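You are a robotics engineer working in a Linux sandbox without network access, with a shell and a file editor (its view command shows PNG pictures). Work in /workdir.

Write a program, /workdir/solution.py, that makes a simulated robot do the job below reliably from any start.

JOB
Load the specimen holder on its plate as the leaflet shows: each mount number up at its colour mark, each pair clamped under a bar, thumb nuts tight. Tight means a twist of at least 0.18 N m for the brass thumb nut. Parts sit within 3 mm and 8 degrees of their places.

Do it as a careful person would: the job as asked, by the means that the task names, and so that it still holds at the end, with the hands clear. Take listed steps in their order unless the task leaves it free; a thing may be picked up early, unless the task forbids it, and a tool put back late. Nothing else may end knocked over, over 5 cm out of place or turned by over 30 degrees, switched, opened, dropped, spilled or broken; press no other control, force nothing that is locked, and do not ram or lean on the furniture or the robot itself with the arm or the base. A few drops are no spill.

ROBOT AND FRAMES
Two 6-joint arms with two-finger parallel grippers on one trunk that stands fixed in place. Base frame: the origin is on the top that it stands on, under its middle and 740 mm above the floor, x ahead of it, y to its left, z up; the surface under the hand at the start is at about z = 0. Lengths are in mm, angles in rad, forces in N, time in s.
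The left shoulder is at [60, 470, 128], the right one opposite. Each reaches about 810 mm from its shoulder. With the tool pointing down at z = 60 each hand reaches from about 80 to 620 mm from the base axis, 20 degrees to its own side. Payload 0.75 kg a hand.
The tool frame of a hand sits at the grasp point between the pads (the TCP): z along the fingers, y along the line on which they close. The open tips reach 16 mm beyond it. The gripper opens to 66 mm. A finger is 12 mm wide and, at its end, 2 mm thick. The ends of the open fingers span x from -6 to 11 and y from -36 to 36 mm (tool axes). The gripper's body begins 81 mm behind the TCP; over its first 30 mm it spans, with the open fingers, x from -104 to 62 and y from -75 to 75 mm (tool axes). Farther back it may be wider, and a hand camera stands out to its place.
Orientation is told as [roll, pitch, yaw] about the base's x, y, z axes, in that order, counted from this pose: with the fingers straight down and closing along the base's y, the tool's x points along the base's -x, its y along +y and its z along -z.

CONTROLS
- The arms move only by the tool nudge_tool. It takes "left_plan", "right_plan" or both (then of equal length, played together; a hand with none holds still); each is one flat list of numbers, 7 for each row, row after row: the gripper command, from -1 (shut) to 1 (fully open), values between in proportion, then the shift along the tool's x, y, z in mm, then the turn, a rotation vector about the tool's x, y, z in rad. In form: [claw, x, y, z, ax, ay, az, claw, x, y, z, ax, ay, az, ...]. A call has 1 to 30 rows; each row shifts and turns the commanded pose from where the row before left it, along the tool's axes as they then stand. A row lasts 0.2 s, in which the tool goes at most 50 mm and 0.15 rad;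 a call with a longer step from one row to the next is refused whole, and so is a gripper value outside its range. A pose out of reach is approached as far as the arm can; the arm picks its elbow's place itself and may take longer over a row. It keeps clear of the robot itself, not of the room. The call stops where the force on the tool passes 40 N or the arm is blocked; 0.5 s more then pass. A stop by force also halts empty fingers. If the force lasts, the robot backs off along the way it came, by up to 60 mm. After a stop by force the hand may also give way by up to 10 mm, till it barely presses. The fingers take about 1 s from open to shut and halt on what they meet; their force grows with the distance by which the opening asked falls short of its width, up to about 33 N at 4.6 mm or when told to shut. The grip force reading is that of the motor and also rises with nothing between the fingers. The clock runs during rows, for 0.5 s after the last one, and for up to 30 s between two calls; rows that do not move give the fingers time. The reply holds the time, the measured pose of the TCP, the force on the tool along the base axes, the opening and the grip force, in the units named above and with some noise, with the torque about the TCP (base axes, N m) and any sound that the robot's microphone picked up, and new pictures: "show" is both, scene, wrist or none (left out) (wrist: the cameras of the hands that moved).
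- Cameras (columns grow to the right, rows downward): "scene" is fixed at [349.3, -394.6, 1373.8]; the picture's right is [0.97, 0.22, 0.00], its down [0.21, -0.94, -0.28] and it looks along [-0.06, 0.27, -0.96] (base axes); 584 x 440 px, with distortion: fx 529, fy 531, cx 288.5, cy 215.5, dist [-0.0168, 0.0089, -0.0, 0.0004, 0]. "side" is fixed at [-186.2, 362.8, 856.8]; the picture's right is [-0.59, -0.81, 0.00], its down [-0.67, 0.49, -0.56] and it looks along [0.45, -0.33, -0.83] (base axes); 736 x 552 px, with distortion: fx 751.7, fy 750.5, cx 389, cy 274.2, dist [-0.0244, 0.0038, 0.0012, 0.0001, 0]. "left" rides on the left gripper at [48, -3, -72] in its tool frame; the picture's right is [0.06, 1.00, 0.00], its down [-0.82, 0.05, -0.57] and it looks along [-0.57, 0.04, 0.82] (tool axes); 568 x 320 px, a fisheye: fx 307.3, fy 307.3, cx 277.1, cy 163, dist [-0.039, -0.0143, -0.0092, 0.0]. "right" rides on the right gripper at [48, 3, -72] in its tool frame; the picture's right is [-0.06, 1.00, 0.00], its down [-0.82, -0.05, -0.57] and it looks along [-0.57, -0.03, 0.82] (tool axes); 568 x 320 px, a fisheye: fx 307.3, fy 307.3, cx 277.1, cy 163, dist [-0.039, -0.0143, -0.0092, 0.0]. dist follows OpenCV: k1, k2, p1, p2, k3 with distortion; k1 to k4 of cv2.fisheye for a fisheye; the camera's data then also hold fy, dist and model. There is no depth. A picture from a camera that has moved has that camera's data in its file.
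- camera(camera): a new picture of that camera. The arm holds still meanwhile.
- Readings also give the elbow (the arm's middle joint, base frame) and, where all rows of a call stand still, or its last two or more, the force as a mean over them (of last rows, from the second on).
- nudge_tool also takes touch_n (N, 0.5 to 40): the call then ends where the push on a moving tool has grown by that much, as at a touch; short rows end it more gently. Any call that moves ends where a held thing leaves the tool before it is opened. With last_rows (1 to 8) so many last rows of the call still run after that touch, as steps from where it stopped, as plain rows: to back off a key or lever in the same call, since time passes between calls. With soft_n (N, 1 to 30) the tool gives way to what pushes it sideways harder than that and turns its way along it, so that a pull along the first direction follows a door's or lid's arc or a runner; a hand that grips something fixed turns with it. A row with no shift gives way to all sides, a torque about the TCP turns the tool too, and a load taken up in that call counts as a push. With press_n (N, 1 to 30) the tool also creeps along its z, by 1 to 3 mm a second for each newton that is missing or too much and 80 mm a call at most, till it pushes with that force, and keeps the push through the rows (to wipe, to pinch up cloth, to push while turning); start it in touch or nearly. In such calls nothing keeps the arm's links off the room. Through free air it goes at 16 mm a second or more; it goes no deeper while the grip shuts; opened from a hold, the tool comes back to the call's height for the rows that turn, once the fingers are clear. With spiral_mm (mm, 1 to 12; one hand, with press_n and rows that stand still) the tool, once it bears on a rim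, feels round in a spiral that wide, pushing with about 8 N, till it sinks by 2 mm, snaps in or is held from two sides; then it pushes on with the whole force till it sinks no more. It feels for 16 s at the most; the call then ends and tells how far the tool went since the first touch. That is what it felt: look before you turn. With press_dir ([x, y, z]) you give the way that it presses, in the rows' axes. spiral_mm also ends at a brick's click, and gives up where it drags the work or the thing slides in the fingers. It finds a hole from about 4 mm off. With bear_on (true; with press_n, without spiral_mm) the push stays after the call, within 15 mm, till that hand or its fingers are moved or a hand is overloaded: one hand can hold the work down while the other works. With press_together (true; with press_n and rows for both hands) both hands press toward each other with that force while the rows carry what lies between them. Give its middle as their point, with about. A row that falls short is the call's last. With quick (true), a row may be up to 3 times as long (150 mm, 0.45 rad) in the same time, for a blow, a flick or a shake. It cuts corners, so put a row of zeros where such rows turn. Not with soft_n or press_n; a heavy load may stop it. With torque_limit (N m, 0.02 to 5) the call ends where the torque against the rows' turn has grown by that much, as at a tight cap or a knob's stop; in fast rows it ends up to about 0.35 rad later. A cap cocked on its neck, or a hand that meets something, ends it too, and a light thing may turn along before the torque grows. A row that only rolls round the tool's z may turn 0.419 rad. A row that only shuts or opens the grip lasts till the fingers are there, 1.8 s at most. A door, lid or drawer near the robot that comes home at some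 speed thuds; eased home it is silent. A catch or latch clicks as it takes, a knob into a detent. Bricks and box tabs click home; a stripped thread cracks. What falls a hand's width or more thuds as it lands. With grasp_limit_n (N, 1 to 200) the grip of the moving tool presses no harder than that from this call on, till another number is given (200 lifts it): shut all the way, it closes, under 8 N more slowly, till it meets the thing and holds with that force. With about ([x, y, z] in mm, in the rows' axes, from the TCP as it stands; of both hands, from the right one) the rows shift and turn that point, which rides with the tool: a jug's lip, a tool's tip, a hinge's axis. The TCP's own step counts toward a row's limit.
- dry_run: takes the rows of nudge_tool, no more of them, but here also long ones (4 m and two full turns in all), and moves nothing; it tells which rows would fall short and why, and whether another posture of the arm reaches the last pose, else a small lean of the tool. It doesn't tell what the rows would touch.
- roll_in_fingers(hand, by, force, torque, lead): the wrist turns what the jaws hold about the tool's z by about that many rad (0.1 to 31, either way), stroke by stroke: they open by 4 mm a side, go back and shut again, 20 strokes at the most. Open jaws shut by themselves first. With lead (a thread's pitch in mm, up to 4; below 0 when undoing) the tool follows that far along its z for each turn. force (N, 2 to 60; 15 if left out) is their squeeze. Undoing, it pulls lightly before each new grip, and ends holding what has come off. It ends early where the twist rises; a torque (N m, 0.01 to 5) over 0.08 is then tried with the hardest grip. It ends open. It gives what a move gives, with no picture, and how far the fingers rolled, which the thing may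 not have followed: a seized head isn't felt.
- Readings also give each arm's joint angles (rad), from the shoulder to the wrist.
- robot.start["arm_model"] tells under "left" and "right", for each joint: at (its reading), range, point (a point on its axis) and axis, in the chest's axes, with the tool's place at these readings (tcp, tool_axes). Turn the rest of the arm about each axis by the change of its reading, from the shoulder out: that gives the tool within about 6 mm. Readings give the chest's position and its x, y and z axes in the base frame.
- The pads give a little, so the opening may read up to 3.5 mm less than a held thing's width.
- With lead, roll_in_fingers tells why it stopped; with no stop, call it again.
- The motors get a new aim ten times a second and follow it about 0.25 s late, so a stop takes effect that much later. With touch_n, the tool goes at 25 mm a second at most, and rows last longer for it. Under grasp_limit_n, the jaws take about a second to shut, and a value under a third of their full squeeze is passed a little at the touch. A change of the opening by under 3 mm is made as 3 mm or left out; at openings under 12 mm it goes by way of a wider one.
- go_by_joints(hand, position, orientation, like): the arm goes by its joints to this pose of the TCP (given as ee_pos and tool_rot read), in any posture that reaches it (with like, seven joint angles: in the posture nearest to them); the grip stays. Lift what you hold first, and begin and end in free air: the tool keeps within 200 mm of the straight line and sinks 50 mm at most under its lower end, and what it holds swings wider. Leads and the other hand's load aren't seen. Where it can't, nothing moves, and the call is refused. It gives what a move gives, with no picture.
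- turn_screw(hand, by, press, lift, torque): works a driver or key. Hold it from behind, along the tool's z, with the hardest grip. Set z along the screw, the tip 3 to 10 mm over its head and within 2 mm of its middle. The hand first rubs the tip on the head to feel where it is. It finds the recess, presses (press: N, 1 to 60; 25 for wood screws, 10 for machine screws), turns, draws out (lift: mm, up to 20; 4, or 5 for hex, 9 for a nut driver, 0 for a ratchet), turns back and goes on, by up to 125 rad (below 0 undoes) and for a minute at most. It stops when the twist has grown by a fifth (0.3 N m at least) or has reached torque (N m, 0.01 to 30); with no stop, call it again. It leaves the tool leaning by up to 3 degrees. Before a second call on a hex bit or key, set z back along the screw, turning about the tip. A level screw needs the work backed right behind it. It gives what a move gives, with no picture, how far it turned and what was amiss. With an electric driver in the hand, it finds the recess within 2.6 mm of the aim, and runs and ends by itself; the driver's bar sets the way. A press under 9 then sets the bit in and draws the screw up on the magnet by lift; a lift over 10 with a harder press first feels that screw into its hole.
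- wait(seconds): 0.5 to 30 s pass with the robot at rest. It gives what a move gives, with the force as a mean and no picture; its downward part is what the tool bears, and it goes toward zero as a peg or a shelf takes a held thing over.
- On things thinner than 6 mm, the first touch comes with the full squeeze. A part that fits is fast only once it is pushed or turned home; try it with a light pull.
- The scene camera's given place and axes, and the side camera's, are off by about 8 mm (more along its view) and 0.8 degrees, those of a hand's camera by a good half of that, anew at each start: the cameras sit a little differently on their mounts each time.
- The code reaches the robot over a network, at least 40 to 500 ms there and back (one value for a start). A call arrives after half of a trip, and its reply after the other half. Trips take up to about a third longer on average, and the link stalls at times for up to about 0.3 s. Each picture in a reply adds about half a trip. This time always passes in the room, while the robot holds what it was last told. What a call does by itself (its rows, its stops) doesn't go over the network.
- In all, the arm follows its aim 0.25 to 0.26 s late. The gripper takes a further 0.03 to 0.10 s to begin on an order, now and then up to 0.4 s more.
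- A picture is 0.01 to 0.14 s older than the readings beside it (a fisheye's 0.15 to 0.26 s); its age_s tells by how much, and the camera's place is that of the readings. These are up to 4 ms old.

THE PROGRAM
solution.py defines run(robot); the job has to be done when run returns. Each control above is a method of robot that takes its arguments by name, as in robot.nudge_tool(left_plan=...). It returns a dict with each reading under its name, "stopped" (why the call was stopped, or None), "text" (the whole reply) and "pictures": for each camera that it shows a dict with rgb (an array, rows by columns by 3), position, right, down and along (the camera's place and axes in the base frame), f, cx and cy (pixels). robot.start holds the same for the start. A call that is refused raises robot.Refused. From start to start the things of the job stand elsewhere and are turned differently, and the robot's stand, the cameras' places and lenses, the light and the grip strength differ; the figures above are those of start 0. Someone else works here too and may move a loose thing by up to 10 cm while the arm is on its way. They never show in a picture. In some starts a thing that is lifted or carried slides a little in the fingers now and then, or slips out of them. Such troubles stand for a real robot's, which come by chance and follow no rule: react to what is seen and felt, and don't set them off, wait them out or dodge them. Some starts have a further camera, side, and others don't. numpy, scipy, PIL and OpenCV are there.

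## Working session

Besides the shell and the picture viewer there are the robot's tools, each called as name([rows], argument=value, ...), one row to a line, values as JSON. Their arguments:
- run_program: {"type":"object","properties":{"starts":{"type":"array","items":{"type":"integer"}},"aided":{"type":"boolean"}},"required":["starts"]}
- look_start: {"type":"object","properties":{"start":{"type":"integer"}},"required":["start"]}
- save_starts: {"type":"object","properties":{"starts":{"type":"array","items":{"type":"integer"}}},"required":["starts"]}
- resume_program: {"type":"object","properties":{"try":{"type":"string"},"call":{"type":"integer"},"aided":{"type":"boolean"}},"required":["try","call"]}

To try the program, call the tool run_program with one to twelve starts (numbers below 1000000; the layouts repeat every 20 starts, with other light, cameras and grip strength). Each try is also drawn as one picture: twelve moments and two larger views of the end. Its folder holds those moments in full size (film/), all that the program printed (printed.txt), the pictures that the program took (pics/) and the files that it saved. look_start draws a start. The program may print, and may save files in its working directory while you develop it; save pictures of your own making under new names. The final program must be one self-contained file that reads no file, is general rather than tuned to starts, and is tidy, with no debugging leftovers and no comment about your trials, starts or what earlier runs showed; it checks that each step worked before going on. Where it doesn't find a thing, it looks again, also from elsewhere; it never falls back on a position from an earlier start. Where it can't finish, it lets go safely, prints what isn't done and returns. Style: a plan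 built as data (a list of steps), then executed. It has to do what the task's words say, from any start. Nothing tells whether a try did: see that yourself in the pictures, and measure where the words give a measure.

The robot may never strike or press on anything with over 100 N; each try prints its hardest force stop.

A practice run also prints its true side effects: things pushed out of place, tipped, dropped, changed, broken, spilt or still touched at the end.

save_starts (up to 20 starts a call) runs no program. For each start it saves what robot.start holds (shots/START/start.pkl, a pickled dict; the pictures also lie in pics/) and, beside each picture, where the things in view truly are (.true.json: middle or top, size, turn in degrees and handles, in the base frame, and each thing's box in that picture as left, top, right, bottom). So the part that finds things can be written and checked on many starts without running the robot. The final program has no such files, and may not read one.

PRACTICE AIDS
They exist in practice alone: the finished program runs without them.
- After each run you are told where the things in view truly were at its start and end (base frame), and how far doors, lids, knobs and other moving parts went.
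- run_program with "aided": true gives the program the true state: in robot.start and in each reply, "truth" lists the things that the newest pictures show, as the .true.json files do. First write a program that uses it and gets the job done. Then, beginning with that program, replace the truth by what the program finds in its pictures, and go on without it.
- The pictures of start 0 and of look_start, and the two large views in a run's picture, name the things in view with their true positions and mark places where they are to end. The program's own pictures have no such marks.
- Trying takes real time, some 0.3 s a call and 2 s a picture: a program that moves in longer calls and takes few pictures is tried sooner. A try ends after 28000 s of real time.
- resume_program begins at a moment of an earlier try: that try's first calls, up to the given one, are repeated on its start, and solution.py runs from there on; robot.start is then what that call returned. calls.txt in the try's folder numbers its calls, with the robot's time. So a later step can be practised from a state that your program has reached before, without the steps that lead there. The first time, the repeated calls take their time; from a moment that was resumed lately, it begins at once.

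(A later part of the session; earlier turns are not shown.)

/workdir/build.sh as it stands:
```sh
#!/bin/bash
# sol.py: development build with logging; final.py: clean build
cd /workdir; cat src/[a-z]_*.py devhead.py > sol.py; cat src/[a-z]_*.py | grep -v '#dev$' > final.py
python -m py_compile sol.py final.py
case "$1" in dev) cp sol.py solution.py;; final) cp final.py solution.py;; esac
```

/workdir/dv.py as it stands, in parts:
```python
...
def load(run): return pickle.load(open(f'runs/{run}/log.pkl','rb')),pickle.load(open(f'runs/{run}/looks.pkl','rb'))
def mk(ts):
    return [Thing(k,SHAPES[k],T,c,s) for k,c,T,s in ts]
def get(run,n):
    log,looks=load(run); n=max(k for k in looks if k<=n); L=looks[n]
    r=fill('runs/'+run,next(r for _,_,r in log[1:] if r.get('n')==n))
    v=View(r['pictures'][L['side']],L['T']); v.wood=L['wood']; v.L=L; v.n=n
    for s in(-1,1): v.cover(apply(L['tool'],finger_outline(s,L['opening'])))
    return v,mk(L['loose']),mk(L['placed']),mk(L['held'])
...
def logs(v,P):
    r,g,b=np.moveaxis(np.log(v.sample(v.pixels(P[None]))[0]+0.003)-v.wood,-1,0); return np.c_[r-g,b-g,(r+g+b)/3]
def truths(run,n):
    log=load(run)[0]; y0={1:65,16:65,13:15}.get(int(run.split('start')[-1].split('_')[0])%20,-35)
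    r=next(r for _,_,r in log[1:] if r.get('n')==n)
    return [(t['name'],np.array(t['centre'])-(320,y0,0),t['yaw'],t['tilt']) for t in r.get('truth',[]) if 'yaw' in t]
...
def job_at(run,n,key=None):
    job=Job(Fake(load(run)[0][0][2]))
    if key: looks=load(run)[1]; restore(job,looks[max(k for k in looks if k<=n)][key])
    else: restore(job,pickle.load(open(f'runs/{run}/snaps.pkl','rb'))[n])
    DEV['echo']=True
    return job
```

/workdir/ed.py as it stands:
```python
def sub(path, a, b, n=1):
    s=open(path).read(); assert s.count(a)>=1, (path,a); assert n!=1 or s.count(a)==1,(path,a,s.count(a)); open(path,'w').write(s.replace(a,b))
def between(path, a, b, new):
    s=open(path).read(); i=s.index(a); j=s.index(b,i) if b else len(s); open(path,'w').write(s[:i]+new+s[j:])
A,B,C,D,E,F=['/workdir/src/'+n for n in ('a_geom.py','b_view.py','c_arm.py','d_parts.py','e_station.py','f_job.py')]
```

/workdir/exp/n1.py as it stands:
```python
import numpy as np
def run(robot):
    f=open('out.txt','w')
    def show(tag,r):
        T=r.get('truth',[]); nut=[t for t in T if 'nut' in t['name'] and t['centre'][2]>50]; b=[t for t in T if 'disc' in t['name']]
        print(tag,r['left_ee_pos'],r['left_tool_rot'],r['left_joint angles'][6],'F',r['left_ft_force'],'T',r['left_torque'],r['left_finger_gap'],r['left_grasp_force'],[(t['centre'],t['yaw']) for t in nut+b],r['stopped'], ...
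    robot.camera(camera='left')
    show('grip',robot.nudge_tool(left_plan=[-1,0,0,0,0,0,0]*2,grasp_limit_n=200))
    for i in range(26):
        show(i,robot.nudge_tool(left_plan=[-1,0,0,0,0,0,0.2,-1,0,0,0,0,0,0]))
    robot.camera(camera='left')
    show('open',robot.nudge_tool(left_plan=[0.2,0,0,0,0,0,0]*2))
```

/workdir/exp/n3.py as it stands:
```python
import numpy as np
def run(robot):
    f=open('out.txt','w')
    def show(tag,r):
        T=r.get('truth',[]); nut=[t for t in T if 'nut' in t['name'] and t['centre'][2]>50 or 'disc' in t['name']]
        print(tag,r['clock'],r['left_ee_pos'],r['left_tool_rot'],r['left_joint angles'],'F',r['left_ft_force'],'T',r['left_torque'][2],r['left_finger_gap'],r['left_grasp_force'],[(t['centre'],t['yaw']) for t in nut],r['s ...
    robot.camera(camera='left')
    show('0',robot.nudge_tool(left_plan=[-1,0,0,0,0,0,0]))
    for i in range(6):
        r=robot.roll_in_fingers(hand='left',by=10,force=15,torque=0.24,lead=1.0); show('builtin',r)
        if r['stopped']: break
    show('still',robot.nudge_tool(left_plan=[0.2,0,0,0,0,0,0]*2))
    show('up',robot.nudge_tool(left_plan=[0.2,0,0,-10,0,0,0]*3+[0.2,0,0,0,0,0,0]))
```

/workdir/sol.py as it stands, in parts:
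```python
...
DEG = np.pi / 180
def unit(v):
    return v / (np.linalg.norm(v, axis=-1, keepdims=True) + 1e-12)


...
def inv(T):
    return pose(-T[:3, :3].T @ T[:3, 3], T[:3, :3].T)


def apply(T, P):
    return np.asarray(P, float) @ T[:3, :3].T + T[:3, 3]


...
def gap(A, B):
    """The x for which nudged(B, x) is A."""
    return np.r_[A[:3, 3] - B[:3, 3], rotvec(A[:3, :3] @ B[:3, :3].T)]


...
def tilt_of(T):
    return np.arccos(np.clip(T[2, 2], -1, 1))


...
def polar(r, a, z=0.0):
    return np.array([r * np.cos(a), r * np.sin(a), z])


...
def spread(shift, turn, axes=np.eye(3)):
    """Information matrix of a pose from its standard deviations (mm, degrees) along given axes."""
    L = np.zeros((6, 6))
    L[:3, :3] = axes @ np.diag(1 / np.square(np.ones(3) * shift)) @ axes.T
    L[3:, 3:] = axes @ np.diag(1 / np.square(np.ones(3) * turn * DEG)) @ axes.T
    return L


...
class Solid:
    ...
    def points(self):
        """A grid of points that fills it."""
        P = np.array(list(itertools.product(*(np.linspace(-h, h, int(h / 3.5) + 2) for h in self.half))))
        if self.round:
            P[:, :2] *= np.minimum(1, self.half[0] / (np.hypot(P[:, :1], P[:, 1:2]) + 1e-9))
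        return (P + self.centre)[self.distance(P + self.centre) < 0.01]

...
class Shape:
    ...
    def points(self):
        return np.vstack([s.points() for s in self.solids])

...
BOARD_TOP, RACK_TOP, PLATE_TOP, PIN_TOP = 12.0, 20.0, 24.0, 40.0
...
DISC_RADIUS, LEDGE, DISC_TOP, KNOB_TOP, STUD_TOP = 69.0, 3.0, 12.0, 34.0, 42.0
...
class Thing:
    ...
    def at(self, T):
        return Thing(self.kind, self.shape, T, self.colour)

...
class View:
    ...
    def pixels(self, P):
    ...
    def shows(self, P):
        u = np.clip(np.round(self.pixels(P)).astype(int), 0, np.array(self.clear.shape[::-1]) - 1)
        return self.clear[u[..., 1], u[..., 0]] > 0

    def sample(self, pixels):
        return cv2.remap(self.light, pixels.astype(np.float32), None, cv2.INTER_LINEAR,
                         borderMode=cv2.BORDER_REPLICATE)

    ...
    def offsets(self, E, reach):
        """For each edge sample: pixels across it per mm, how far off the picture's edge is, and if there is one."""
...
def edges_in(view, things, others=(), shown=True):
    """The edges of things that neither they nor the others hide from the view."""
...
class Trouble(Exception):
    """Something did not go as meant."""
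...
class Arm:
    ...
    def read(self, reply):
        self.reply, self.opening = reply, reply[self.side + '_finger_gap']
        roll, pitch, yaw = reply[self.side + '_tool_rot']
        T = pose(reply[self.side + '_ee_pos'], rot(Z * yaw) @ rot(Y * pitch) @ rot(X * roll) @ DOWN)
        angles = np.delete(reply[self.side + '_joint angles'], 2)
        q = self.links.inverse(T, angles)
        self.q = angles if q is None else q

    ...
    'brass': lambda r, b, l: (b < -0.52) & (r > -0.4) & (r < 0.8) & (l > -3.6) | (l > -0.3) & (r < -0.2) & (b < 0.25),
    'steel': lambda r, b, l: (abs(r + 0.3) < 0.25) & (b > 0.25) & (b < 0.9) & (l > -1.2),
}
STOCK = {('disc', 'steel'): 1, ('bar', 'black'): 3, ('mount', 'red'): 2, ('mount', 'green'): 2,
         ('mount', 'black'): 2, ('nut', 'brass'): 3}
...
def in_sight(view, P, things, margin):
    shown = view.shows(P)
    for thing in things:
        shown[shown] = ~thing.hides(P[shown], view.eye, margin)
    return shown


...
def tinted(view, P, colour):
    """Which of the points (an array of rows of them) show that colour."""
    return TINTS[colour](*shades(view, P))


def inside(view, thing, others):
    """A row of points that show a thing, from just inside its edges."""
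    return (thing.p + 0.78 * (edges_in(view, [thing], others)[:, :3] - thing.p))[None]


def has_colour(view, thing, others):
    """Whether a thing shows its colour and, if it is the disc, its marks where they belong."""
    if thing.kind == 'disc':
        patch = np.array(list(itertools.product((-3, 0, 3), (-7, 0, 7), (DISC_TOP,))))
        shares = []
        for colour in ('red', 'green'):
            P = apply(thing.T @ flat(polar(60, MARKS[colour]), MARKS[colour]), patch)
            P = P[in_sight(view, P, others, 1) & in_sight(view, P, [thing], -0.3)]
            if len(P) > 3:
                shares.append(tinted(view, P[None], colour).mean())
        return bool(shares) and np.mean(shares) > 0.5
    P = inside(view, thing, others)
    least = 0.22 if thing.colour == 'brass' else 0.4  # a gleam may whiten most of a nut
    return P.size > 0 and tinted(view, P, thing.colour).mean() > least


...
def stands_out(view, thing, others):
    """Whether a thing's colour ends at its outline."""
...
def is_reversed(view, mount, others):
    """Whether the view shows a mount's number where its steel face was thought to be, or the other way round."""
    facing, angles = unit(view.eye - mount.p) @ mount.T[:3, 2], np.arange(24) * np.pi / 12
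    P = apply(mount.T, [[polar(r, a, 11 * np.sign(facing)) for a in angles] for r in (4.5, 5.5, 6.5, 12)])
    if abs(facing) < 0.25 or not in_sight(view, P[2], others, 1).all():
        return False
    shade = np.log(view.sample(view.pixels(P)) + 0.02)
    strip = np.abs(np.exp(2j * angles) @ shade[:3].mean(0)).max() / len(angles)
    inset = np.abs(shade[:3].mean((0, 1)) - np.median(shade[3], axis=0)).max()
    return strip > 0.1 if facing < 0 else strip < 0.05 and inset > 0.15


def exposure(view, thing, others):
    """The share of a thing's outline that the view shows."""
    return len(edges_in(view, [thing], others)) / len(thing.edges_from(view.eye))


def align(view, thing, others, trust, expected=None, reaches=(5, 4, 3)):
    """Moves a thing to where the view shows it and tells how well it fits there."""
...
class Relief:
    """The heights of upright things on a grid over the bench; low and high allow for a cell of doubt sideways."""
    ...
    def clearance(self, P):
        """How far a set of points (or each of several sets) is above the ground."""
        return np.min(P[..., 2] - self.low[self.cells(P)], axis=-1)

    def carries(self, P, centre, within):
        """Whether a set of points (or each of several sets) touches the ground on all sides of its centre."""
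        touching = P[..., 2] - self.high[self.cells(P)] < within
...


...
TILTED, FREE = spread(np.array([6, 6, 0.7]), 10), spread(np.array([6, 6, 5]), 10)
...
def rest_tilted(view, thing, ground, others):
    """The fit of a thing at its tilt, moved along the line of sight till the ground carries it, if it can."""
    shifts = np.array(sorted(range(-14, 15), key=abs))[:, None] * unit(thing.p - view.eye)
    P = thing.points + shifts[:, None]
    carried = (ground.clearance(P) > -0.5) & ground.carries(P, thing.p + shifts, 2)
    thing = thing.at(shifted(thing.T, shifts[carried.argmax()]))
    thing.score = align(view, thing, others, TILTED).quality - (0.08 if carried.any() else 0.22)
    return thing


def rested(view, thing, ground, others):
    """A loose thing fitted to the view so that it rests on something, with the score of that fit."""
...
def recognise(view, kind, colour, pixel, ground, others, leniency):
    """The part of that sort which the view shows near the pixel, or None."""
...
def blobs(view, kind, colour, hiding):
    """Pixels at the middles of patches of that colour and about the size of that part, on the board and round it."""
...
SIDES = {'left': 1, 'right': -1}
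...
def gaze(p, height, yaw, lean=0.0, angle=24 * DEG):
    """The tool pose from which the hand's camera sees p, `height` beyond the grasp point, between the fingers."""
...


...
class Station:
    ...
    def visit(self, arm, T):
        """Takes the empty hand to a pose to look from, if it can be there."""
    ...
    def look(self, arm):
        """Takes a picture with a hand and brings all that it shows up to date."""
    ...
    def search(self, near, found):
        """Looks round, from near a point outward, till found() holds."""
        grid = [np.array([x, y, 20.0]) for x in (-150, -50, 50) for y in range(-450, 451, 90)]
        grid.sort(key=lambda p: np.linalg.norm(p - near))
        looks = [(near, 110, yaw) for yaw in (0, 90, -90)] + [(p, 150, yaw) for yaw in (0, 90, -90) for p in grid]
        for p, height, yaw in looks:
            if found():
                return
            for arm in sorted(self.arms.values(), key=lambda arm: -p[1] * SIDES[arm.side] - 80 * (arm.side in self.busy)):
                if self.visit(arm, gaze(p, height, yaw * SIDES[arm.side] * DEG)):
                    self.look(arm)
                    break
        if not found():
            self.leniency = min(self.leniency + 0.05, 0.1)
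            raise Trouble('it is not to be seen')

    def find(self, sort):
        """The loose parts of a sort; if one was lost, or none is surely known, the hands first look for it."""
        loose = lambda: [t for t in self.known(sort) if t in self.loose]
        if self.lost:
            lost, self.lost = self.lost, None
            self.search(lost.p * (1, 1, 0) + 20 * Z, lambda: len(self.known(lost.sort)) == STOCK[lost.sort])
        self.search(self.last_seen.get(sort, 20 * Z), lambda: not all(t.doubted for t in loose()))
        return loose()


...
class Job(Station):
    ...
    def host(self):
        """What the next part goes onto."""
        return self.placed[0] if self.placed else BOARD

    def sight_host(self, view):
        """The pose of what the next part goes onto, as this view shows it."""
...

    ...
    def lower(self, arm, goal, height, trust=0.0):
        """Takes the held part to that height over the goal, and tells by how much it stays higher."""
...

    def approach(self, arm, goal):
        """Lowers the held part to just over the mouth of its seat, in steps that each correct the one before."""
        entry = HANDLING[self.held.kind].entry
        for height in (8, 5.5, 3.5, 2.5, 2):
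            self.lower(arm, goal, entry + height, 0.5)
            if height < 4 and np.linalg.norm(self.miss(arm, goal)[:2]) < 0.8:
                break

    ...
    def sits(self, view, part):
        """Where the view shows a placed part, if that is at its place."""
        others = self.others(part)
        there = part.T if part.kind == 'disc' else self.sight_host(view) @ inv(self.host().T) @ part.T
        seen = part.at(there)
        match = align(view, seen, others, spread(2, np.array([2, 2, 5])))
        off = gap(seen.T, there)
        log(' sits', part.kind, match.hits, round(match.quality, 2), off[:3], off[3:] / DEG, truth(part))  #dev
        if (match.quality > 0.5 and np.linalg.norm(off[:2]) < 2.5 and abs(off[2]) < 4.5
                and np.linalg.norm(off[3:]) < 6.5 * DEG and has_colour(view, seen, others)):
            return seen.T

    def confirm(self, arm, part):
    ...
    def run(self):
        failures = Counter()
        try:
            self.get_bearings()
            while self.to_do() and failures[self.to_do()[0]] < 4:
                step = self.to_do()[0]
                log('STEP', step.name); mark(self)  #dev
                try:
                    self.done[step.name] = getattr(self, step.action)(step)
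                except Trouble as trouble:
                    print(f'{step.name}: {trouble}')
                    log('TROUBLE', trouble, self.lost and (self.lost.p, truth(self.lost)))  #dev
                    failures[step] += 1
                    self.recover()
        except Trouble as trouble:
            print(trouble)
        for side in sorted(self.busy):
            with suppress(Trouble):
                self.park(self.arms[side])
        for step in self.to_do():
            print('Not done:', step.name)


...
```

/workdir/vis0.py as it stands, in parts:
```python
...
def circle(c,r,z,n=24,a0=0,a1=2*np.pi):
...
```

View /workdir/v/m.png

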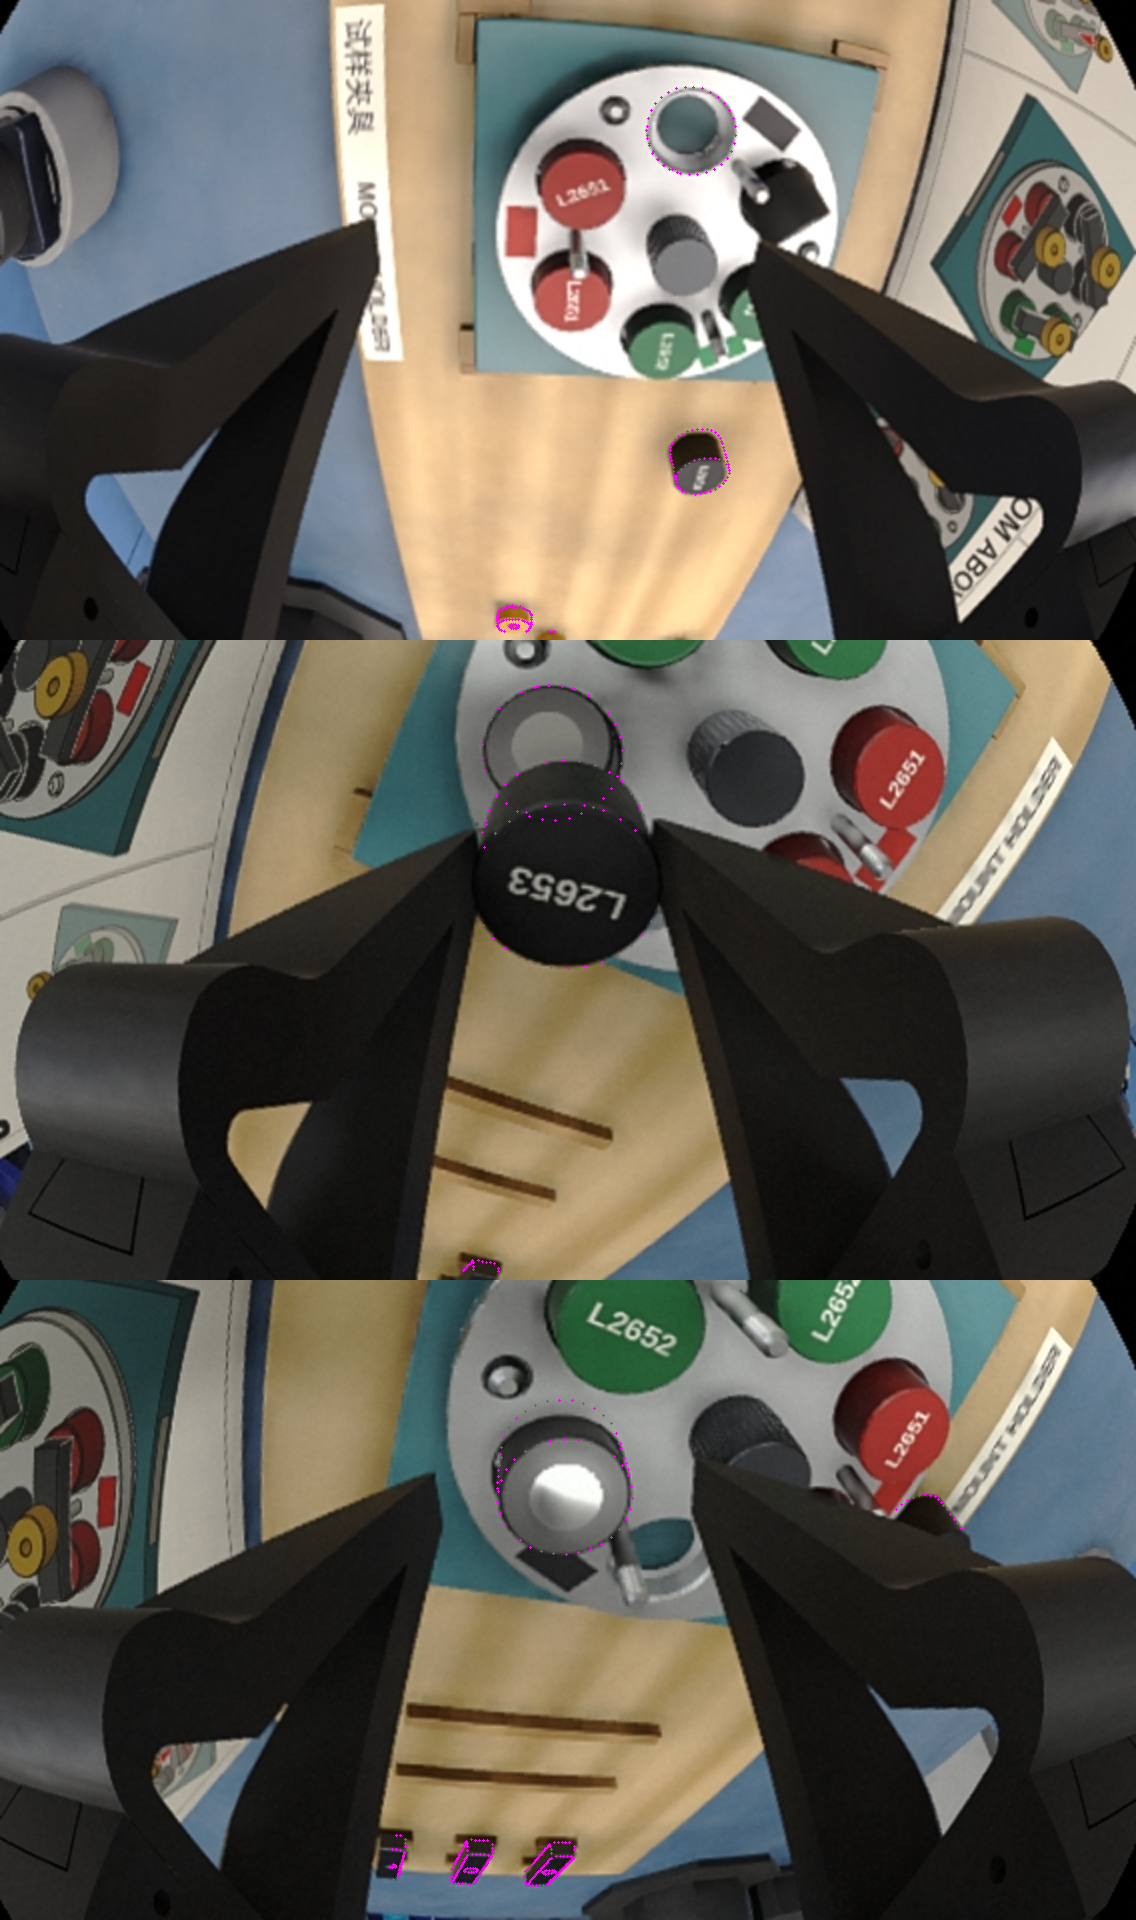

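```bash
cd /workdir && grep -H -B1 "TROUBLE" runs/030_start*/out.txt | cut -c6-220 | sed 's/array//g; s/  */ /g; s/.out.txt//' | grep -v "^$"; grep -l faces.pkl *.py; cat n9.py n10.py | head -70
```

```text
030_start16-[424 792] gripped 24.6 28.7
030_start16:[425 796] TROUBLE the right arm was stopped (stopped in row 15 (right hand): the held thing left the tool; the commanded pose is now the measured one) None
030_start16-[467 900] gripped 24.8 28.7
030_start16:[468 904] TROUBLE the right arm was stopped (stopped in row 11 (right hand): the held thing left the tool; the commanded pose is now the measured one) None
030_start19-[179 327] gripped 15.6 26.3
030_start19:[180 330] TROUBLE the left arm was stopped (stopped in row 7 (left hand): the held thing left the tool; the commanded pose is now the measured one) None
030_start19-[204 380] gripped 15.6 26.1
030_start19:[205 382] TROUBLE the left arm was stopped (stopped in row 5 (left hand): the held thing left the tool; the commanded pose is now the measured one) None
030_start19-[214 401] gripped 15.6 25.6
030_start19:[215 408] TROUBLE the left arm was stopped (stopped in row 24 (left hand): the held thing left the tool; the commanded pose is now the measured one) None
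030_start19-[274 538] gripped 24.6 26.1
030_start19:[275 540] TROUBLE the right arm was stopped (stopped in row 6 (right hand): the held thing left the tool; the commanded pose is now the measured one) None
030_start19-[646 981] gripped 24.8 26.3
030_start19:[647 983] TROUBLE the right arm was stopped (stopped in row 6 (right hand): the held thing left the tool; the commanded pose is now the measured one) None
030_start20-[476 783] gripped 24.7 32.9
030_start20:[477 786] TROUBLE the right arm was stopped (stopped in row 11 (right hand): the held thing left the tool; the commanded pose is now the measured one) None
030_start21-[155 305] wiggled 5 [ 1.21 -4.82 5.61] [-3.1, 0.3, 14.6]
030_start21:[156 307] TROUBLE the hand has no room at its seat None
030_start21-[208 402] gripped 15.6 32.5
030_start21:[209 408] TROUBLE the left arm was stopped (stopped in row 19 (left hand): the held thing left the tool; the commanded pose is now the measured one) None
030_start22-[101 196] gripped 28.4 32.9
030_start22:[102 200] TROUBLE the right arm was stopped (stopped in row 13 (right hand): the held thing left the tool; the commanded pose is now the measured one) None
030_start22-[251 463] gripped 24.3 32.8
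030_start22:[252 466] TROUBLE the right arm was stopped (stopped in row 12 (right hand): the held thing left the tool; the commanded pose is now the measured one) None
030_start22-[261 480] gripped 24.5 32.7
030_start22:[262 483] TROUBLE the right arm was stopped (stopped in row 6 (right hand): the held thing left the tool; the commanded pose is now the measured one) None
030_start26-[190 337] gripped 15.6 33.0
030_start26:[191 339] TROUBLE the left arm was stopped (stopped in row 6 (left hand): the held thing left the tool; the commanded pose is now the measured one) None
n1.py
n2.py
n3.py
exec(open('n8.py').read().split("run='031")[0])
for run,n0,si in (('031_start1001',203,5),('031_start1001',218,5)):
    n=min(k for k in load(run)[1] if k>n0); job=job_at(run,n,'before'); step=PLAN[si]; seat=job.host().T@step.seat; part=job.held; arm=job.arms['left']
    print(job.hold[:3,3], (inv(job.hold))[:3,3], 180-tilt_of(job.hold)/DEG, job.host().p)
    for turn in range(0,360,15):
        T=seat@flat((0,0,0),turn*DEG)@inv(job.hold); P=apply(T,hand_points(38,4)); d=job.host().distance(P)
        if d.min()>-1.5: print(turn,why(job,arm,T,38,part),hand_points(38,4)[d.argmin()],P[d.argmin()])
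from dv import *
import re,collections
S=collections.defaultdict(list)
for d in sorted(glob.glob('runs/03[01]*')):
    run=d[5:]; log=load(run)[0]; byn={r.get('n'):r for _,_,r in log[1:]}
    L=open(d+'/out.txt').read().split('\n')
    for i,l in enumerate(L):
        if 'gripped' in l and ' at [' in L[i-1]:
            n=int(l[1:].split()[0]); side=[x for x in L[:i] if 'choose' in x][-1].split()[3]; kind=L[i-2].split()[3]
            at=np.array(re.search(r'at \[(.*)\]',L[i-1]).group(1).split(),float)
            dz=byn[n][side+'_ee_pos'][2]-byn[n-1][side+'_ee_pos'][2]
            S[kind,side].append((-at[2],dz,dz-at[2]))
for k,v in S.items(): v=np.array(v); print(k,len(v),'arrive',np.percentile(v[:,0],[5,50,95]),'sink',np.percentile(v[:,1],[0,5,50,95]),'total',np.percentile(v[:,2],[0,5,50,95]))
```

```bash
cd /workdir && cat > n15.py <<'E'
from dv import *
import sys
def trial(run,n,sort):
    v=get(run,n)[0]; job=job_at(run,v.n,'before'); ground=Relief(job.placed,BARE)
    tr=[t for t in truths(run,v.n) if sort[1] in t[0] and np.linalg.norm(t[1][:2])<70 and t[3]>5]
    if not tr: return
    p=tr[0][1]
    if not v.shows(p[None])[0] or np.linalg.norm(p-v.eye)>260: return
    expl=[t for t in job.placed if t.colour==sort[1]]
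    bl=blobs(v,*sort,[LEAFLET]+expl); u=v.pixels(p); d=[np.linalg.norm(b-u) for b in bl]
    t=recognise(v,*sort,u,ground,job.placed,0.3)
    print(v.n,round(np.linalg.norm(p-v.eye)),'blob',round(min(d,default=99)),t and (t.p-p,round(tilt_of(t.T)/DEG),round(t.score,2),round(exposure(v,t,job.placed),2), stands_out(v,t,job.placed)))
for run,sort,lo,hi in (('033_start3010',('mount','black'),192,330),('033_start3012',('mount','green'),128,190)):
    for n in load(run)[1]:
        if lo<n<hi: trial(run,n,sort)
E
python n15.py; cat n3.py | head -40
```

```text
194 181 blob 3 (array([-5.65,  2.15,  3.91]), 26, 0.64, 0.81, True)
196 182 blob 20 (array([-0.54, -0.28,  1.84]), 53, 0.63, 1.0, True)
198 223 blob 2 (array([-2.2 ,  0.53,  2.78]), 54, 0.62, 0.95, True)
257 221 blob 1 (array([-2.07,  0.57,  2.56]), 54, 0.63, 0.97, True)
268 234 blob 10 (array([-5.23,  3.83,  6.19]), 13, 0.56, 0.77, True)
319 231 blob 4 (array([-5.52,  7.91,  7.77]), 90, 0.55, 0.71, True)
323 176 blob 62 (array([-0.26,  0.42, -0.98]), 18, 0.68, 0.78, True)
326 226 blob 1 (array([-5.67,  1.18,  1.28]), 33, 0.65, 0.8, True)
329 178 blob 63 (array([ 0.01,  0.78, -0.92]), 20, 0.7, 0.76, True)
130 188 blob 2 (array([-0.38,  0.79,  1.71]), 46, 0.71, 1.0, True)
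134 239 blob 1 (array([-1.4 , -6.99,  4.01]), 60, 0.54, 0.85, True)
141 250 blob 1 (array([-1.11, -1.07,  3.68]), 48, 0.68, 0.98, True)
149 216 blob 1 (array([-4.26, -3.6 ,  5.13]), 9, 0.66, 0.83, True)
153 257 blob 2 (array([-2.86,  0.27,  3.18]), 46, 0.65, 0.94, True)
161 211 blob 1 (array([-0.83,  2.06,  3.31]), 45, 0.6, 1.0, True)
174 237 blob 4 (array([-1.37,  8.44,  9.3 ]), 35, 0.76, 0.98, True)
177 154 blob 99 (array([-2.15,  7.42,  2.02]), 33, 0.73, 0.59, True)
181 210 blob 1 (array([-1.32,  0.94,  3.02]), 45, 0.66, 0.98, True)
from u1 import *
F=pickle.load(open('faces.pkl','rb'))
a=np.arange(24)*2*np.pi/24
res=[]
for o in F:
    L=np.log(o['im']+0.02)
    px=np.array([[(30+2*r*np.cos(t),30+2*r*np.sin(t)) for t in a] for r in (4.5,5.5,6.5)],np.float32)
    s=cv2.remap(L,px,None,cv2.INTER_LINEAR).mean(0)
    h=np.abs((s*np.exp(2j*a)[:,None]).mean(0)).max()
    res.append((round(float(h),3),o['colour'],int(o['d']),int(o['tilt']),round(o['cos'],2),o['run'],o['n']))
res.sort()
for r in res[:22]: print(r)
print(np.percentile([r[0] for r in res],[25,50,75]))
```

```bash
cd /workdir && cat > n16.py <<'E'
from dv import *
ims=[]
for run,n,sort in (('033_start3010',198,('mount','black')),('033_start3010',196,('mount','black')),('033_start3010',257,('mount','black')),('033_start3010',326,('mount','black')),('033_start3012',130,('mount','green')),('033_start3012',181,('mount','green')),('033_start3012',161,('mount','green')),('033_start3012',134,('mount','green'))):
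    v=get(run,n)[0]; job=job_at(run,v.n,'before'); ground=Relief(job.placed,BARE)
    p=[t for t in truths(run,v.n) if sort[1] in t[0] and np.linalg.norm(t[1][:2])<70 and t[3]>5][0][1]
    t=recognise(v,*sort,v.pixels(p),ground,job.placed,0.3)
    E=edges_in(v,[t],job.placed); g,d,f=v.offsets(E,2); u0=np.round(v.pixels(p)).astype(int)-40; k=4
    im=cv2.resize(np.pad(v.rgb,((50,50),(50,50),(0,0)))[u0[1]+50:u0[1]+130,u0[0]+50:u0[0]+130],None,fx=k,fy=k,interpolation=cv2.INTER_CUBIC)
    for u,ok in zip(v.pixels(E[:,:3]),f&(abs(d)<1)): cv2.circle(im,tuple(np.round((u-u0+.5)*k-.5).astype(int)),2,(255,255,0) if ok else (255,0,255),-1)
    ims.append(im); print(n,t.score,ground.carries(t.points,t.p,2),ground.clearance(t.points))
cv2.imwrite('v/m.png',np.vstack([np.hstack(ims[:4]),np.hstack(ims[4:])])[...,::-1])
E
python n16.py
```

```text
198 0.624348395430633 True 0.23557154487556176
196 0.6292772436389701 True -0.6479542305712869
257 0.6337788767537094 True 0.026104928141137407
326 0.6453771063284651 True -0.005887102390968124
130 0.7141863949716719 True -1.6215022519855395
181 0.6578894668892615 True -0.2524556097531523
161 0.5993298593986157 True 0.014282532441470153
134 0.5371718075291081 True 0.7652533361162916
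```

View /workdir/v/m.png

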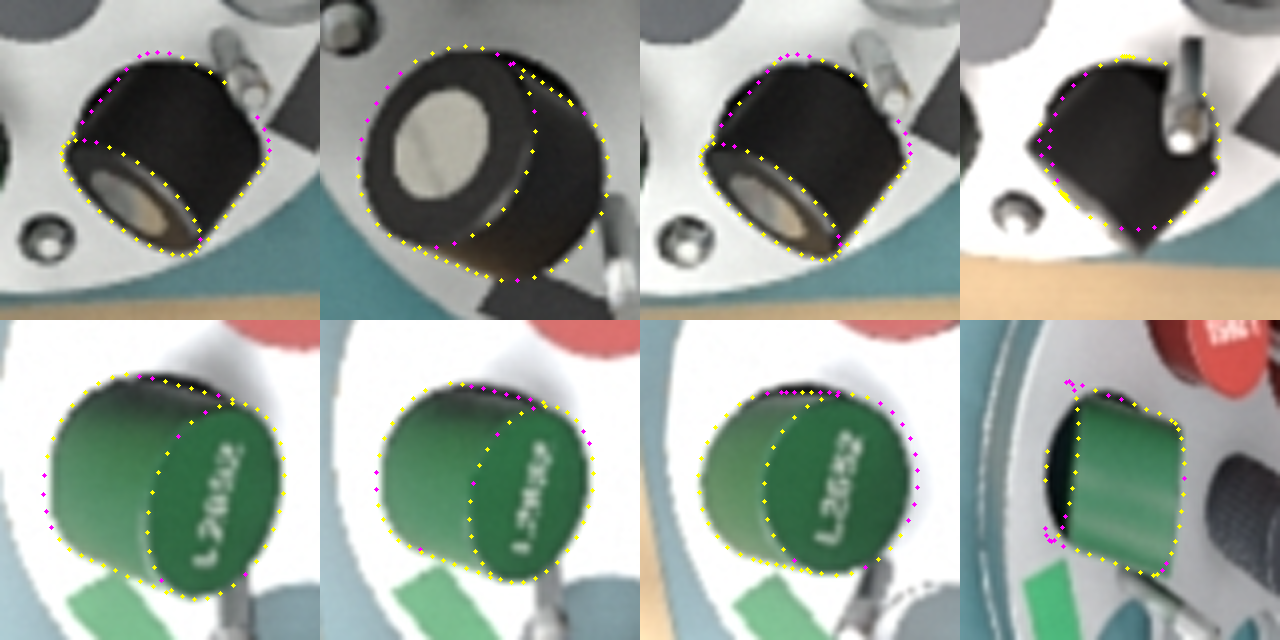

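```bash
cd /workdir && cat n1.py; cat n4.py | head -40
```

```text
from dv import *
import sys
def face(v,t):
    # the end that faces the camera, rectified
    s=np.sign((v.eye-t.p)@t.T[:3,2])
    g=np.arange(-15,15.01,.5); x,y=np.meshgrid(g,g)
    P=apply(t.T,np.dstack([x,y,11*s+0*x]))
    return v.sample(v.pixels(P)), v.shows(P), P
out=[]
for run in ['024_start14','024_start15','024_start3','025_start12','025_start13','025_start17','029_start17','024_start16','025_start19']:
    log,looks=load(run)
    for n in sorted(looks):
        v,loose,placed,held=get(run,n)
        tr=truths(run,n)
        for t in loose:
            if t.kind!='mount' or t.score<.72: continue
            d=np.linalg.norm(t.p-v.eye)
            if d>260: continue
            im,sh,P=face(v,t)
            if sh.mean()<.9: continue
            c=[x for x in tr if 'bolt' in x[0] and np.linalg.norm(x[1][:2]-t.p[:2])<6]
            if not c: continue
            out.append(dict(run=run,n=n,colour=t.colour,d=d,im=im,tilt=c[0][3],cos=abs(unit(v.eye-t.p)@t.T[:3,2]),wood=v.wood,T=t.T))
pickle.dump(out,open('faces.pkl','wb')); print(len(out), sum(o['tilt']>120 for o in out))
from dv import *
for run in ['024_start14','024_start15','024_start3','025_start12','025_start13','025_start17','029_start17','024_start16','025_start19']:
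    log,looks=load(run); c=0
    for n in sorted(looks):
        v,loose,placed,held=get(run,n)
        for t in loose:
            if t.kind!='mount' or np.linalg.norm(t.p-v.eye)>260 or exposure(v,t,[])<.6: continue
            c+=1
            if is_reversed(v,t,[o for o in loose+placed+held if o is not t]): print(run,n,t.colour,t.p,round(tilt_of(t.T)/DEG),[x for x in truths(run,n) if np.linalg.norm(x[1][:2]-t.p[:2])<8])
    print(run,c)
```

```bash
cd /workdir && cat > n17.py <<'E'
from dv import *
out=[]
runs=[d[5:] for d in sorted(glob.glob('runs/03[135]_*'))]+['024_start14','024_start15','024_start3','025_start12','025_start13','029_start17','030_start16','030_start21','030_start24']
for run in runs:
    log,looks=load(run)
    for n in sorted(looks):
        L=looks[n]; cand=[t for t in mk(L['loose'])+mk(L['placed']) if t.kind=='mount' and np.linalg.norm(t.p-L['T'][:3,3])<260]
        if not cand: continue
        try: v,loose,placed,held=get(run,n)
        except Exception: continue
        tr=truths(run,n)
        for t in loose+placed:
            if t.kind!='mount' or np.linalg.norm(t.p-v.eye)>260 or (t in loose and t.score<.66): continue
            c=[x for x in tr if t.colour+' bolt' in x[0] and np.linalg.norm(x[1][:2]-t.p[:2])<6]
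            facing=unit(v.eye-t.p)@t.T[:3,2]
            if not c or abs(facing)<.25 or 70<c[0][3]<110 or min(abs(c[0][3]-tilt_of(t.T)/DEG),abs(180-c[0][3]-tilt_of(t.T)/DEG))>15: continue
            angles=np.arange(24)*np.pi/12
            P=apply(t.T,[[polar(r,a,11*np.sign(facing)) for a in angles] for r in (4.5,5.5,6.5,12)])
            if not in_sight(v,P[2],[o for o in loose+placed+held if o is not t],1).all(): continue
            steel=(c[0][3]>90)==((np.sign(facing)*t.T[2,2])>0)
            out.append(dict(run=run,n=n,colour=t.colour,d=np.linalg.norm(t.p-v.eye),f=abs(facing),steel=steel,placed=t in placed,shade=np.log(v.sample(v.pixels(P))+.02),seen=in_sight(v,P[3],[o for o in loose+placed+held if o is not t],1)))
pickle.dump(out,open('faces2.pkl','wb')); print(len(out),sum(o['steel'] for o in out))
E
time python n17.py
cat > n18.py <<'E'
import pickle,numpy as np
np.set_printoptions(precision=2,suppress=True,linewidth=200)
F=pickle.load(open('faces2.pkl','rb')); a=np.arange(24)*np.pi/12
def feat(o):
    s=o['shade']; strip=np.abs(np.exp(2j*a)@s[:3].mean(0)).max()/24; inset=np.abs(s[:3].mean((0,1))-np.median(s[3],axis=0)).max()
    d=np.abs(s[1:3].mean(0)-np.median(s[3],axis=0)).max(1)
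    return strip,inset,np.percentile(d,25),np.percentile(d,35)
for o in F: o['x']=np.array(feat(o))
for o in F:
    if o['steel']: print('steel',o['run'],o['n'],o['colour'],int(o['d']),round(o['f'],2),o['x'])
N=[o for o in F if not o['steel']]
print(np.percentile([o['x'] for o in N],[0,1,10,50,90,99,100],axis=0))
for o in sorted(N,key=lambda o:-o['x'][2])[:14]: print('number',o['run'],o['n'],o['colour'],int(o['d']),round(o['f'],2),o['placed'],o['x'])
E
python n18.py
```

```text
1877 12
steel 033_start3007 162 green 183 0.94 [0.   0.34 0.27 0.29]
steel 033_start3015 149 green 225 0.78 [0.   0.84 0.83 0.83]
steel 033_start3015 151 green 160 0.78 [0.01 1.43 1.4  1.43]
steel 035_start3010 547 black 144 0.87 [0.08 0.94 0.24 0.44]
steel 035_start3010 565 black 135 0.99 [0.01 0.64 0.49 0.56]
steel 035_start3010 578 black 232 0.72 [0.01 0.45 0.39 0.4 ]
steel 035_start3010 580 black 195 0.86 [0.02 1.69 1.64 1.68]
steel 029_start17 88 green 127 0.33 [0.01 0.73 0.66 0.69]
steel 029_start17 90 green 159 0.9 [0.01 0.43 0.27 0.31]
steel 029_start17 92 green 159 0.92 [0.01 0.41 0.34 0.35]
steel 029_start17 95 green 160 0.92 [0.   0.67 0.62 0.64]
steel 029_start17 100 green 168 0.85 [0.01 0.58 0.56 0.56]
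[[0.07 0.06 0.01 0.01]
 [0.14 0.16 0.02 0.02]
 [0.2  0.24 0.03 0.04]
 [0.29 0.39 0.05 0.07]
 [0.38 0.56 0.1  0.12]
 [0.45 0.68 0.18 0.24]
 [0.51 0.85 0.67 0.7 ]]
number 031_start1002 177 green 128 0.68 False [0.22 0.16 0.67 0.7 ]
number 024_start3 192 green 183 0.81 True [0.15 0.51 0.49 0.53]
number 033_start3000 91 black 246 0.49 False [0.31 0.85 0.32 0.42]
number 030_start24 97 red 150 0.81 True [0.29 0.52 0.27 0.3 ]
number 035_start3010 368 red 140 0.97 True [0.28 0.42 0.26 0.28]
number 031_start1002 213 red 134 0.49 True [0.46 0.45 0.23 0.24]
number 033_start3010 120 red 151 0.82 True [0.36 0.44 0.23 0.26]
number 030_start21 92 red 131 0.8 True [0.41 0.64 0.23 0.28]
number 033_start3007 121 red 144 0.8 True [0.36 0.42 0.22 0.24]
number 031_start1018 107 red 151 0.81 True [0.38 0.53 0.22 0.23]
number 025_start12 192 black 159 0.84 True [0.23 0.07 0.21 0.22]
number 030_start16 179 black 126 1.0 True [0.28 0.22 0.21 0.22]
number 030_start21 132 green 114 0.87 True [0.25 0.34 0.2  0.28]
number 031_start1001 129 red 151 0.8 True [0.34 0.65 0.2  0.26]
real	0m35.805s
user	0m31.873s
sys	0m2.106s
```

```bash
cd /workdir && cat >> n18.py <<'E'
print('false steel',[(o['run'],o['n'],o['x']) for o in N if o['x'][0]<.11 and o['x'][2]>.12])
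E
python n18.py | tail -1; cat > n19.py <<'E'
from dv import *
for run in ('030_start16','030_start19','030_start20','030_start21','030_start22','030_start24','030_start25','030_start26','030_start27','030_start28','033_start3010','035_start3010'):
    S=[]
    for n in [k for k in load(run)[1] if 60<k<130 or k in (319,363,472)][:30]:
        v,loose,placed,held=get(run,n)
        if not placed: continue
        for p in [p for pair in POCKETS.values() for p in pair]:
            P=apply(placed[0].T,p+Z*0)[None]
            if in_sight(v,P,placed+held+loose,1)[0] and np.linalg.norm(P-v.eye)<260: S.append(logs(v,P)[0])
    if S: print(run,len(S),np.percentile(S,[2,50,98],axis=0).round(2).tolist())
E
python n19.py
```

```text
false steel [('031_start1001', 284, array([0.09, 0.08, 0.13, 0.17]))]
```

```bash
cd /workdir && sed -i 's/if in_sight(v,P,placed+held+loose,1)\[0\]/if in_sight(v,P-0*Z,placed[1:]+held+loose,1)[0] and unit(v.eye-P[0])[2]>.85/' n19.py && python n19.py
```

```text
030_start16 12 [[-1.2, 0.57, -2.49], [-0.93, 0.63, -1.27], [-0.81, 0.77, -0.65]]
030_start19 8 [[-1.3, 0.66, -2.15], [-1.16, 0.69, -1.21], [-0.96, 0.76, -0.99]]
030_start20 11 [[-1.35, 0.59, -2.01], [-1.0, 0.65, -1.22], [-0.63, 0.68, -0.15]]
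030_start21 6 [[-1.23, 0.51, -1.57], [-0.88, 0.61, -1.07], [-0.59, 0.68, -0.9]]
030_start22 8 [[-1.17, 0.62, -1.96], [-1.0, 0.65, -1.03], [-0.77, 0.69, -0.83]]
030_start24 8 [[-1.21, 0.64, -2.21], [-1.03, 0.69, -1.15], [-0.85, 0.71, -0.87]]
030_start25 5 [[-0.99, 0.64, -1.04], [-0.91, 0.65, -0.92], [-0.55, 0.67, -0.0]]
030_start26 13 [[-1.43, 0.62, -2.15], [-0.99, 0.67, -1.22], [-0.63, 0.7, -0.29]]
030_start27 8 [[-1.38, 0.62, -1.68], [-0.97, 0.66, -1.07], [-0.52, 0.7, -0.1]]
030_start28 8 [[-1.25, 0.57, -1.4], [-0.93, 0.63, -1.05], [-0.52, 0.65, 0.05]]
033_start3010 11 [[-1.4, 0.51, -2.33], [-1.15, 0.7, -1.13], [-0.38, 0.79, -0.96]]
035_start3010 2 [[-0.43, 0.5, -2.73], [-0.35, 0.56, -2.57], [-0.26, 0.62, -2.42]]
```

```bash
cd /workdir && cat > e.py <<'E'
from ed import *
sub(D, '''    'steel': lambda r, b, l: (abs(r + 0.3) < 0.25) & (b > 0.25) & (b < 0.9) & (l > -1.2),
''', '''    'steel': lambda r, b, l: (abs(r + 0.3) < 0.25) & (b > 0.25) & (b < 0.9) & (l > -1.2),
    'plate': lambda r, b, l: (r < -0.55) & (b > 0.45) & (l > -2.5),
''')
sub(D, '''    least = 0.22 if thing.colour == 'brass' else 0.4  # a gleam may whiten most of a nut
    return P.size > 0 and tinted(view, P, thing.colour).mean() > least
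''', '''    if P.size == 0 or thing.sort == ('mount', 'black') and tinted(view, (P + thing.p) / 2, 'plate').mean() > 0.2:
        return False  # the plate shows through an empty pocket, which is otherwise much like a black mount
    return tinted(view, P, thing.colour).mean() > (0.22 if thing.colour == 'brass' else 0.4)  # a nut may gleam white
''')
sub(D, '''    inset = np.abs(shade[:3].mean((0, 1)) - np.median(shade[3], axis=0)).max()
    return strip > 0.1 if facing < 0 else strip < 0.05 and inset > 0.15
''', '''    inset = np.percentile(np.abs(shade[1:3].mean(0) - np.median(shade[3], axis=0)).max(1), 25)
    return strip > 0.11 if facing < 0 else strip < 0.1 and inset > 0.1 + strip
''')
sub(D, '''    thing.score = align(view, thing, others, TILTED).quality - (0.08 if carried.any() else 0.22)
    return thing
''', '''    thing.score = align(view, thing, others, TILTED).quality - (0.08 if carried.any() else 0.22)
    if thing.kind == 'mount' and np.hypot(*thing.p[:2]) < 55 and thing.points[:, 2].min() < PLATE_TOP + DISC_TOP - 3:
        thing.score += 0.1  # some of its edges are lost in the dark of a pocket
    return thing
''')
between(E, '''        looks = [(near, 110, yaw) for yaw in (0, 90, -90)]''', '''    def find(self''', '''        for heading in (0, 90, -90):
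            for p, height, yaw in [(near, 110, yaw) for yaw in (0, 90, -90)] + [(p, 150, heading) for p in grid]:
                if found():
                    return
                nearer = sorted(self.arms.values(), key=lambda a: -p[1] * SIDES[a.side] - 80 * (a.side in self.busy))
                arm = next((a for a in nearer if self.visit(a, gaze(p, height, yaw * SIDES[a.side] * DEG))), None)
                if arm:
                    self.look(arm)
            self.leniency = min(self.leniency + 0.04, 0.1)
        if not found():
            raise Trouble('it is not to be seen')

''')
sub(F, '''        if (match.quality > 0.5 and np.linalg.norm(off[:2]) < 2.5 and abs(off[2]) < 4.5
                and np.linalg.norm(off[3:]) < 6.5 * DEG and has_colour(view, seen, others)):
            return seen.T
''', '''        there = np.linalg.norm(off[:2]) < 2.5 and abs(off[2]) < 4.5 and np.linalg.norm(off[3:]) < 6.5 * DEG
        upside_down = part.kind == 'mount' and is_reversed(view, seen, others)
        return seen.T if match.quality > 0.5 and there and has_colour(view, seen, others) and not upside_down else None
''')
sub(F, '''        there = part.T if part.kind == 'disc' else self.sight_host(view) @ inv(self.host().T) @ part.T
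        seen = part.at(there)
        match = align(view, seen, others, spread(2, np.array([2, 2, 5])))
        off = gap(seen.T, there)
''', '''        place = part.T if part.kind == 'disc' else self.sight_host(view) @ inv(self.host().T) @ part.T
        seen = part.at(place)
        match = align(view, seen, others, spread(2, np.array([2, 2, 5])))
        off = gap(seen.T, place)
''')
sub(F, '''            self.lower(arm, goal, entry + height, 0.5)
            if height < 4''', '''            if self.lower(arm, goal, entry + height, 0.5) > 7:
                raise Trouble('something is in the way at its seat')
            if height < 4''')
sub(F, '''                    self.done[step.name] = getattr(self, step.action)(step)
''', '''                    self.done[step.name] = getattr(self, step.action)(step)
                    self.leniency = 0.0
''')
E
python e.py && ./build.sh dev && python n15.py; cat > n20.py <<'E'
from dv import *
for run,n in (('035_start3010',363),('035_start3010',472),('033_start3010',319),('035_start3010',366)):
    v,loose,placed,held=get(run,n)
    for t in loose:
        if t.kind=='mount' and np.hypot(*t.p[:2])<60:
            P=inside(v,t,placed); print(n,t.p,has_colour(v,t,placed),tinted(v,(P+t.p)/2,'plate').mean())
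import re
lags=[]
for d in glob.glob('runs/03[0-3]*'):
    L=open(d+'/out.txt').read().split('\n')
    for l in L:
        m=re.search(r'lower ([\d.]+) \[(.*?)\]',l)
        if m and float(m.group(1))>=9 and float(m.group(1)) not in (11,12): lags.append((float(m.group(2).split()[2])-float(m.group(1)),d[5:],l[:60]))
lags.sort(reverse=True); print(len(lags)); [print(x) for x in lags[:8]]
E
python n20.py
```

```text
194 181 blob 3 (array([-5.65,  2.15,  3.91]), 26, 0.74, 0.81, True)
196 182 blob 20 (array([-0.54, -0.28,  1.84]), 53, 0.73, 1.0, True)
198 223 blob 2 (array([-2.2 ,  0.53,  2.78]), 54, 0.72, 0.95, True)
257 221 blob 1 (array([-2.07,  0.57,  2.56]), 54, 0.73, 0.97, True)
268 234 blob 10 (array([-5.23,  3.83,  6.19]), 13, 0.56, 0.77, True)
319 231 blob 4 (array([-3.75,  8.99,  8.71]), 90, 0.51, 0.84, True)
323 176 blob 62 (array([-0.26,  0.42, -0.98]), 18, 0.78, 0.78, True)
326 226 blob 1 (array([-5.67,  1.18,  1.28]), 33, 0.75, 0.8, True)
329 178 blob 63 (array([ 0.01,  0.78, -0.92]), 20, 0.8, 0.76, True)
130 188 blob 2 (array([-0.38,  0.79,  1.71]), 46, 0.81, 1.0, True)
134 239 blob 1 (array([-1.4 , -6.99,  4.01]), 60, 0.64, 0.85, True)
141 250 blob 1 (array([-1.11, -1.07,  3.68]), 48, 0.78, 0.98, True)
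149 216 blob 1 (array([-1.01,  0.01,  3.29]), 47, 0.74, 1.0, True)
153 257 blob 2 (array([-2.86,  0.27,  3.18]), 46, 0.75, 0.94, True)
161 211 blob 1 (array([-0.83,  2.06,  3.31]), 45, 0.7, 1.0, True)
174 237 blob 4 (array([-2.57,  6.99,  7.64]), 34, 0.83, 0.95, True)
177 154 blob 99 (array([-2.15,  7.42,  2.02]), 33, 0.83, 0.59, True)
181 210 blob 1 (array([-1.32,  0.94,  3.02]), 45, 0.76, 0.98, True)
363 [-3.83 47.15 46.59] False 1.0
472 [-1.96 48.55 46.87] False 1.0
319 [-1.97 48.33 46.27] False 1.0
366 [ 0.12 44.78 43.14] False 0.6206896551724138
1013
(8.700000000000003, '030_start25', '[231 416]    lower 25 [ 2.36 -1.92 33.7 ] [-0.49 -0.63 -0.03')
(5.16, '030_start16', '[150 338]    lower 17 [ 0.83 -1.26 22.16] [-0.3  -0.39 -0.23')
(3.8999999999999986, '031_start1005', '[706 1677]    lower 15 [ 0.6   0.07 18.9 ] [-0.04 -0.06  0.0')
(3.59, '032_start2003', '[51 120]    lower 21.5 [ 1.02 -1.5  25.09] [-0.47 -0.4  -0.0')
(3.59, '030_start22', '[187 338]    lower 22.5 [ 1.01 -0.7  26.09] [-0.17  0.01 -0.')
(3.3999999999999986, '030_start22', '[190 341]    lower 19 [ 0.93 -1.66 22.4 ] [-0.46 -0.33  0.02')
(3.3599999999999994, '032_start2017', '[51 122]    lower 24 [ 0.18  0.35 27.36] [-0.26 -0.04  0.3 ]')
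(3.3200000000000003, '031_start1002', '[252 588]    lower 14.5 [-0.11  0.49 17.82] [0.23 0.19 0.  ]')
```

```bash
cd /workdir && cat > e.py <<'E'
from ed import *
sub(F, "if self.lower(arm, goal, entry + height, 0.5) > 7:", "if self.lower(arm, goal, entry + height, 0.5) > 4 + height:")
E
python e.py && ./build.sh dev
```

```text
(no output)
```

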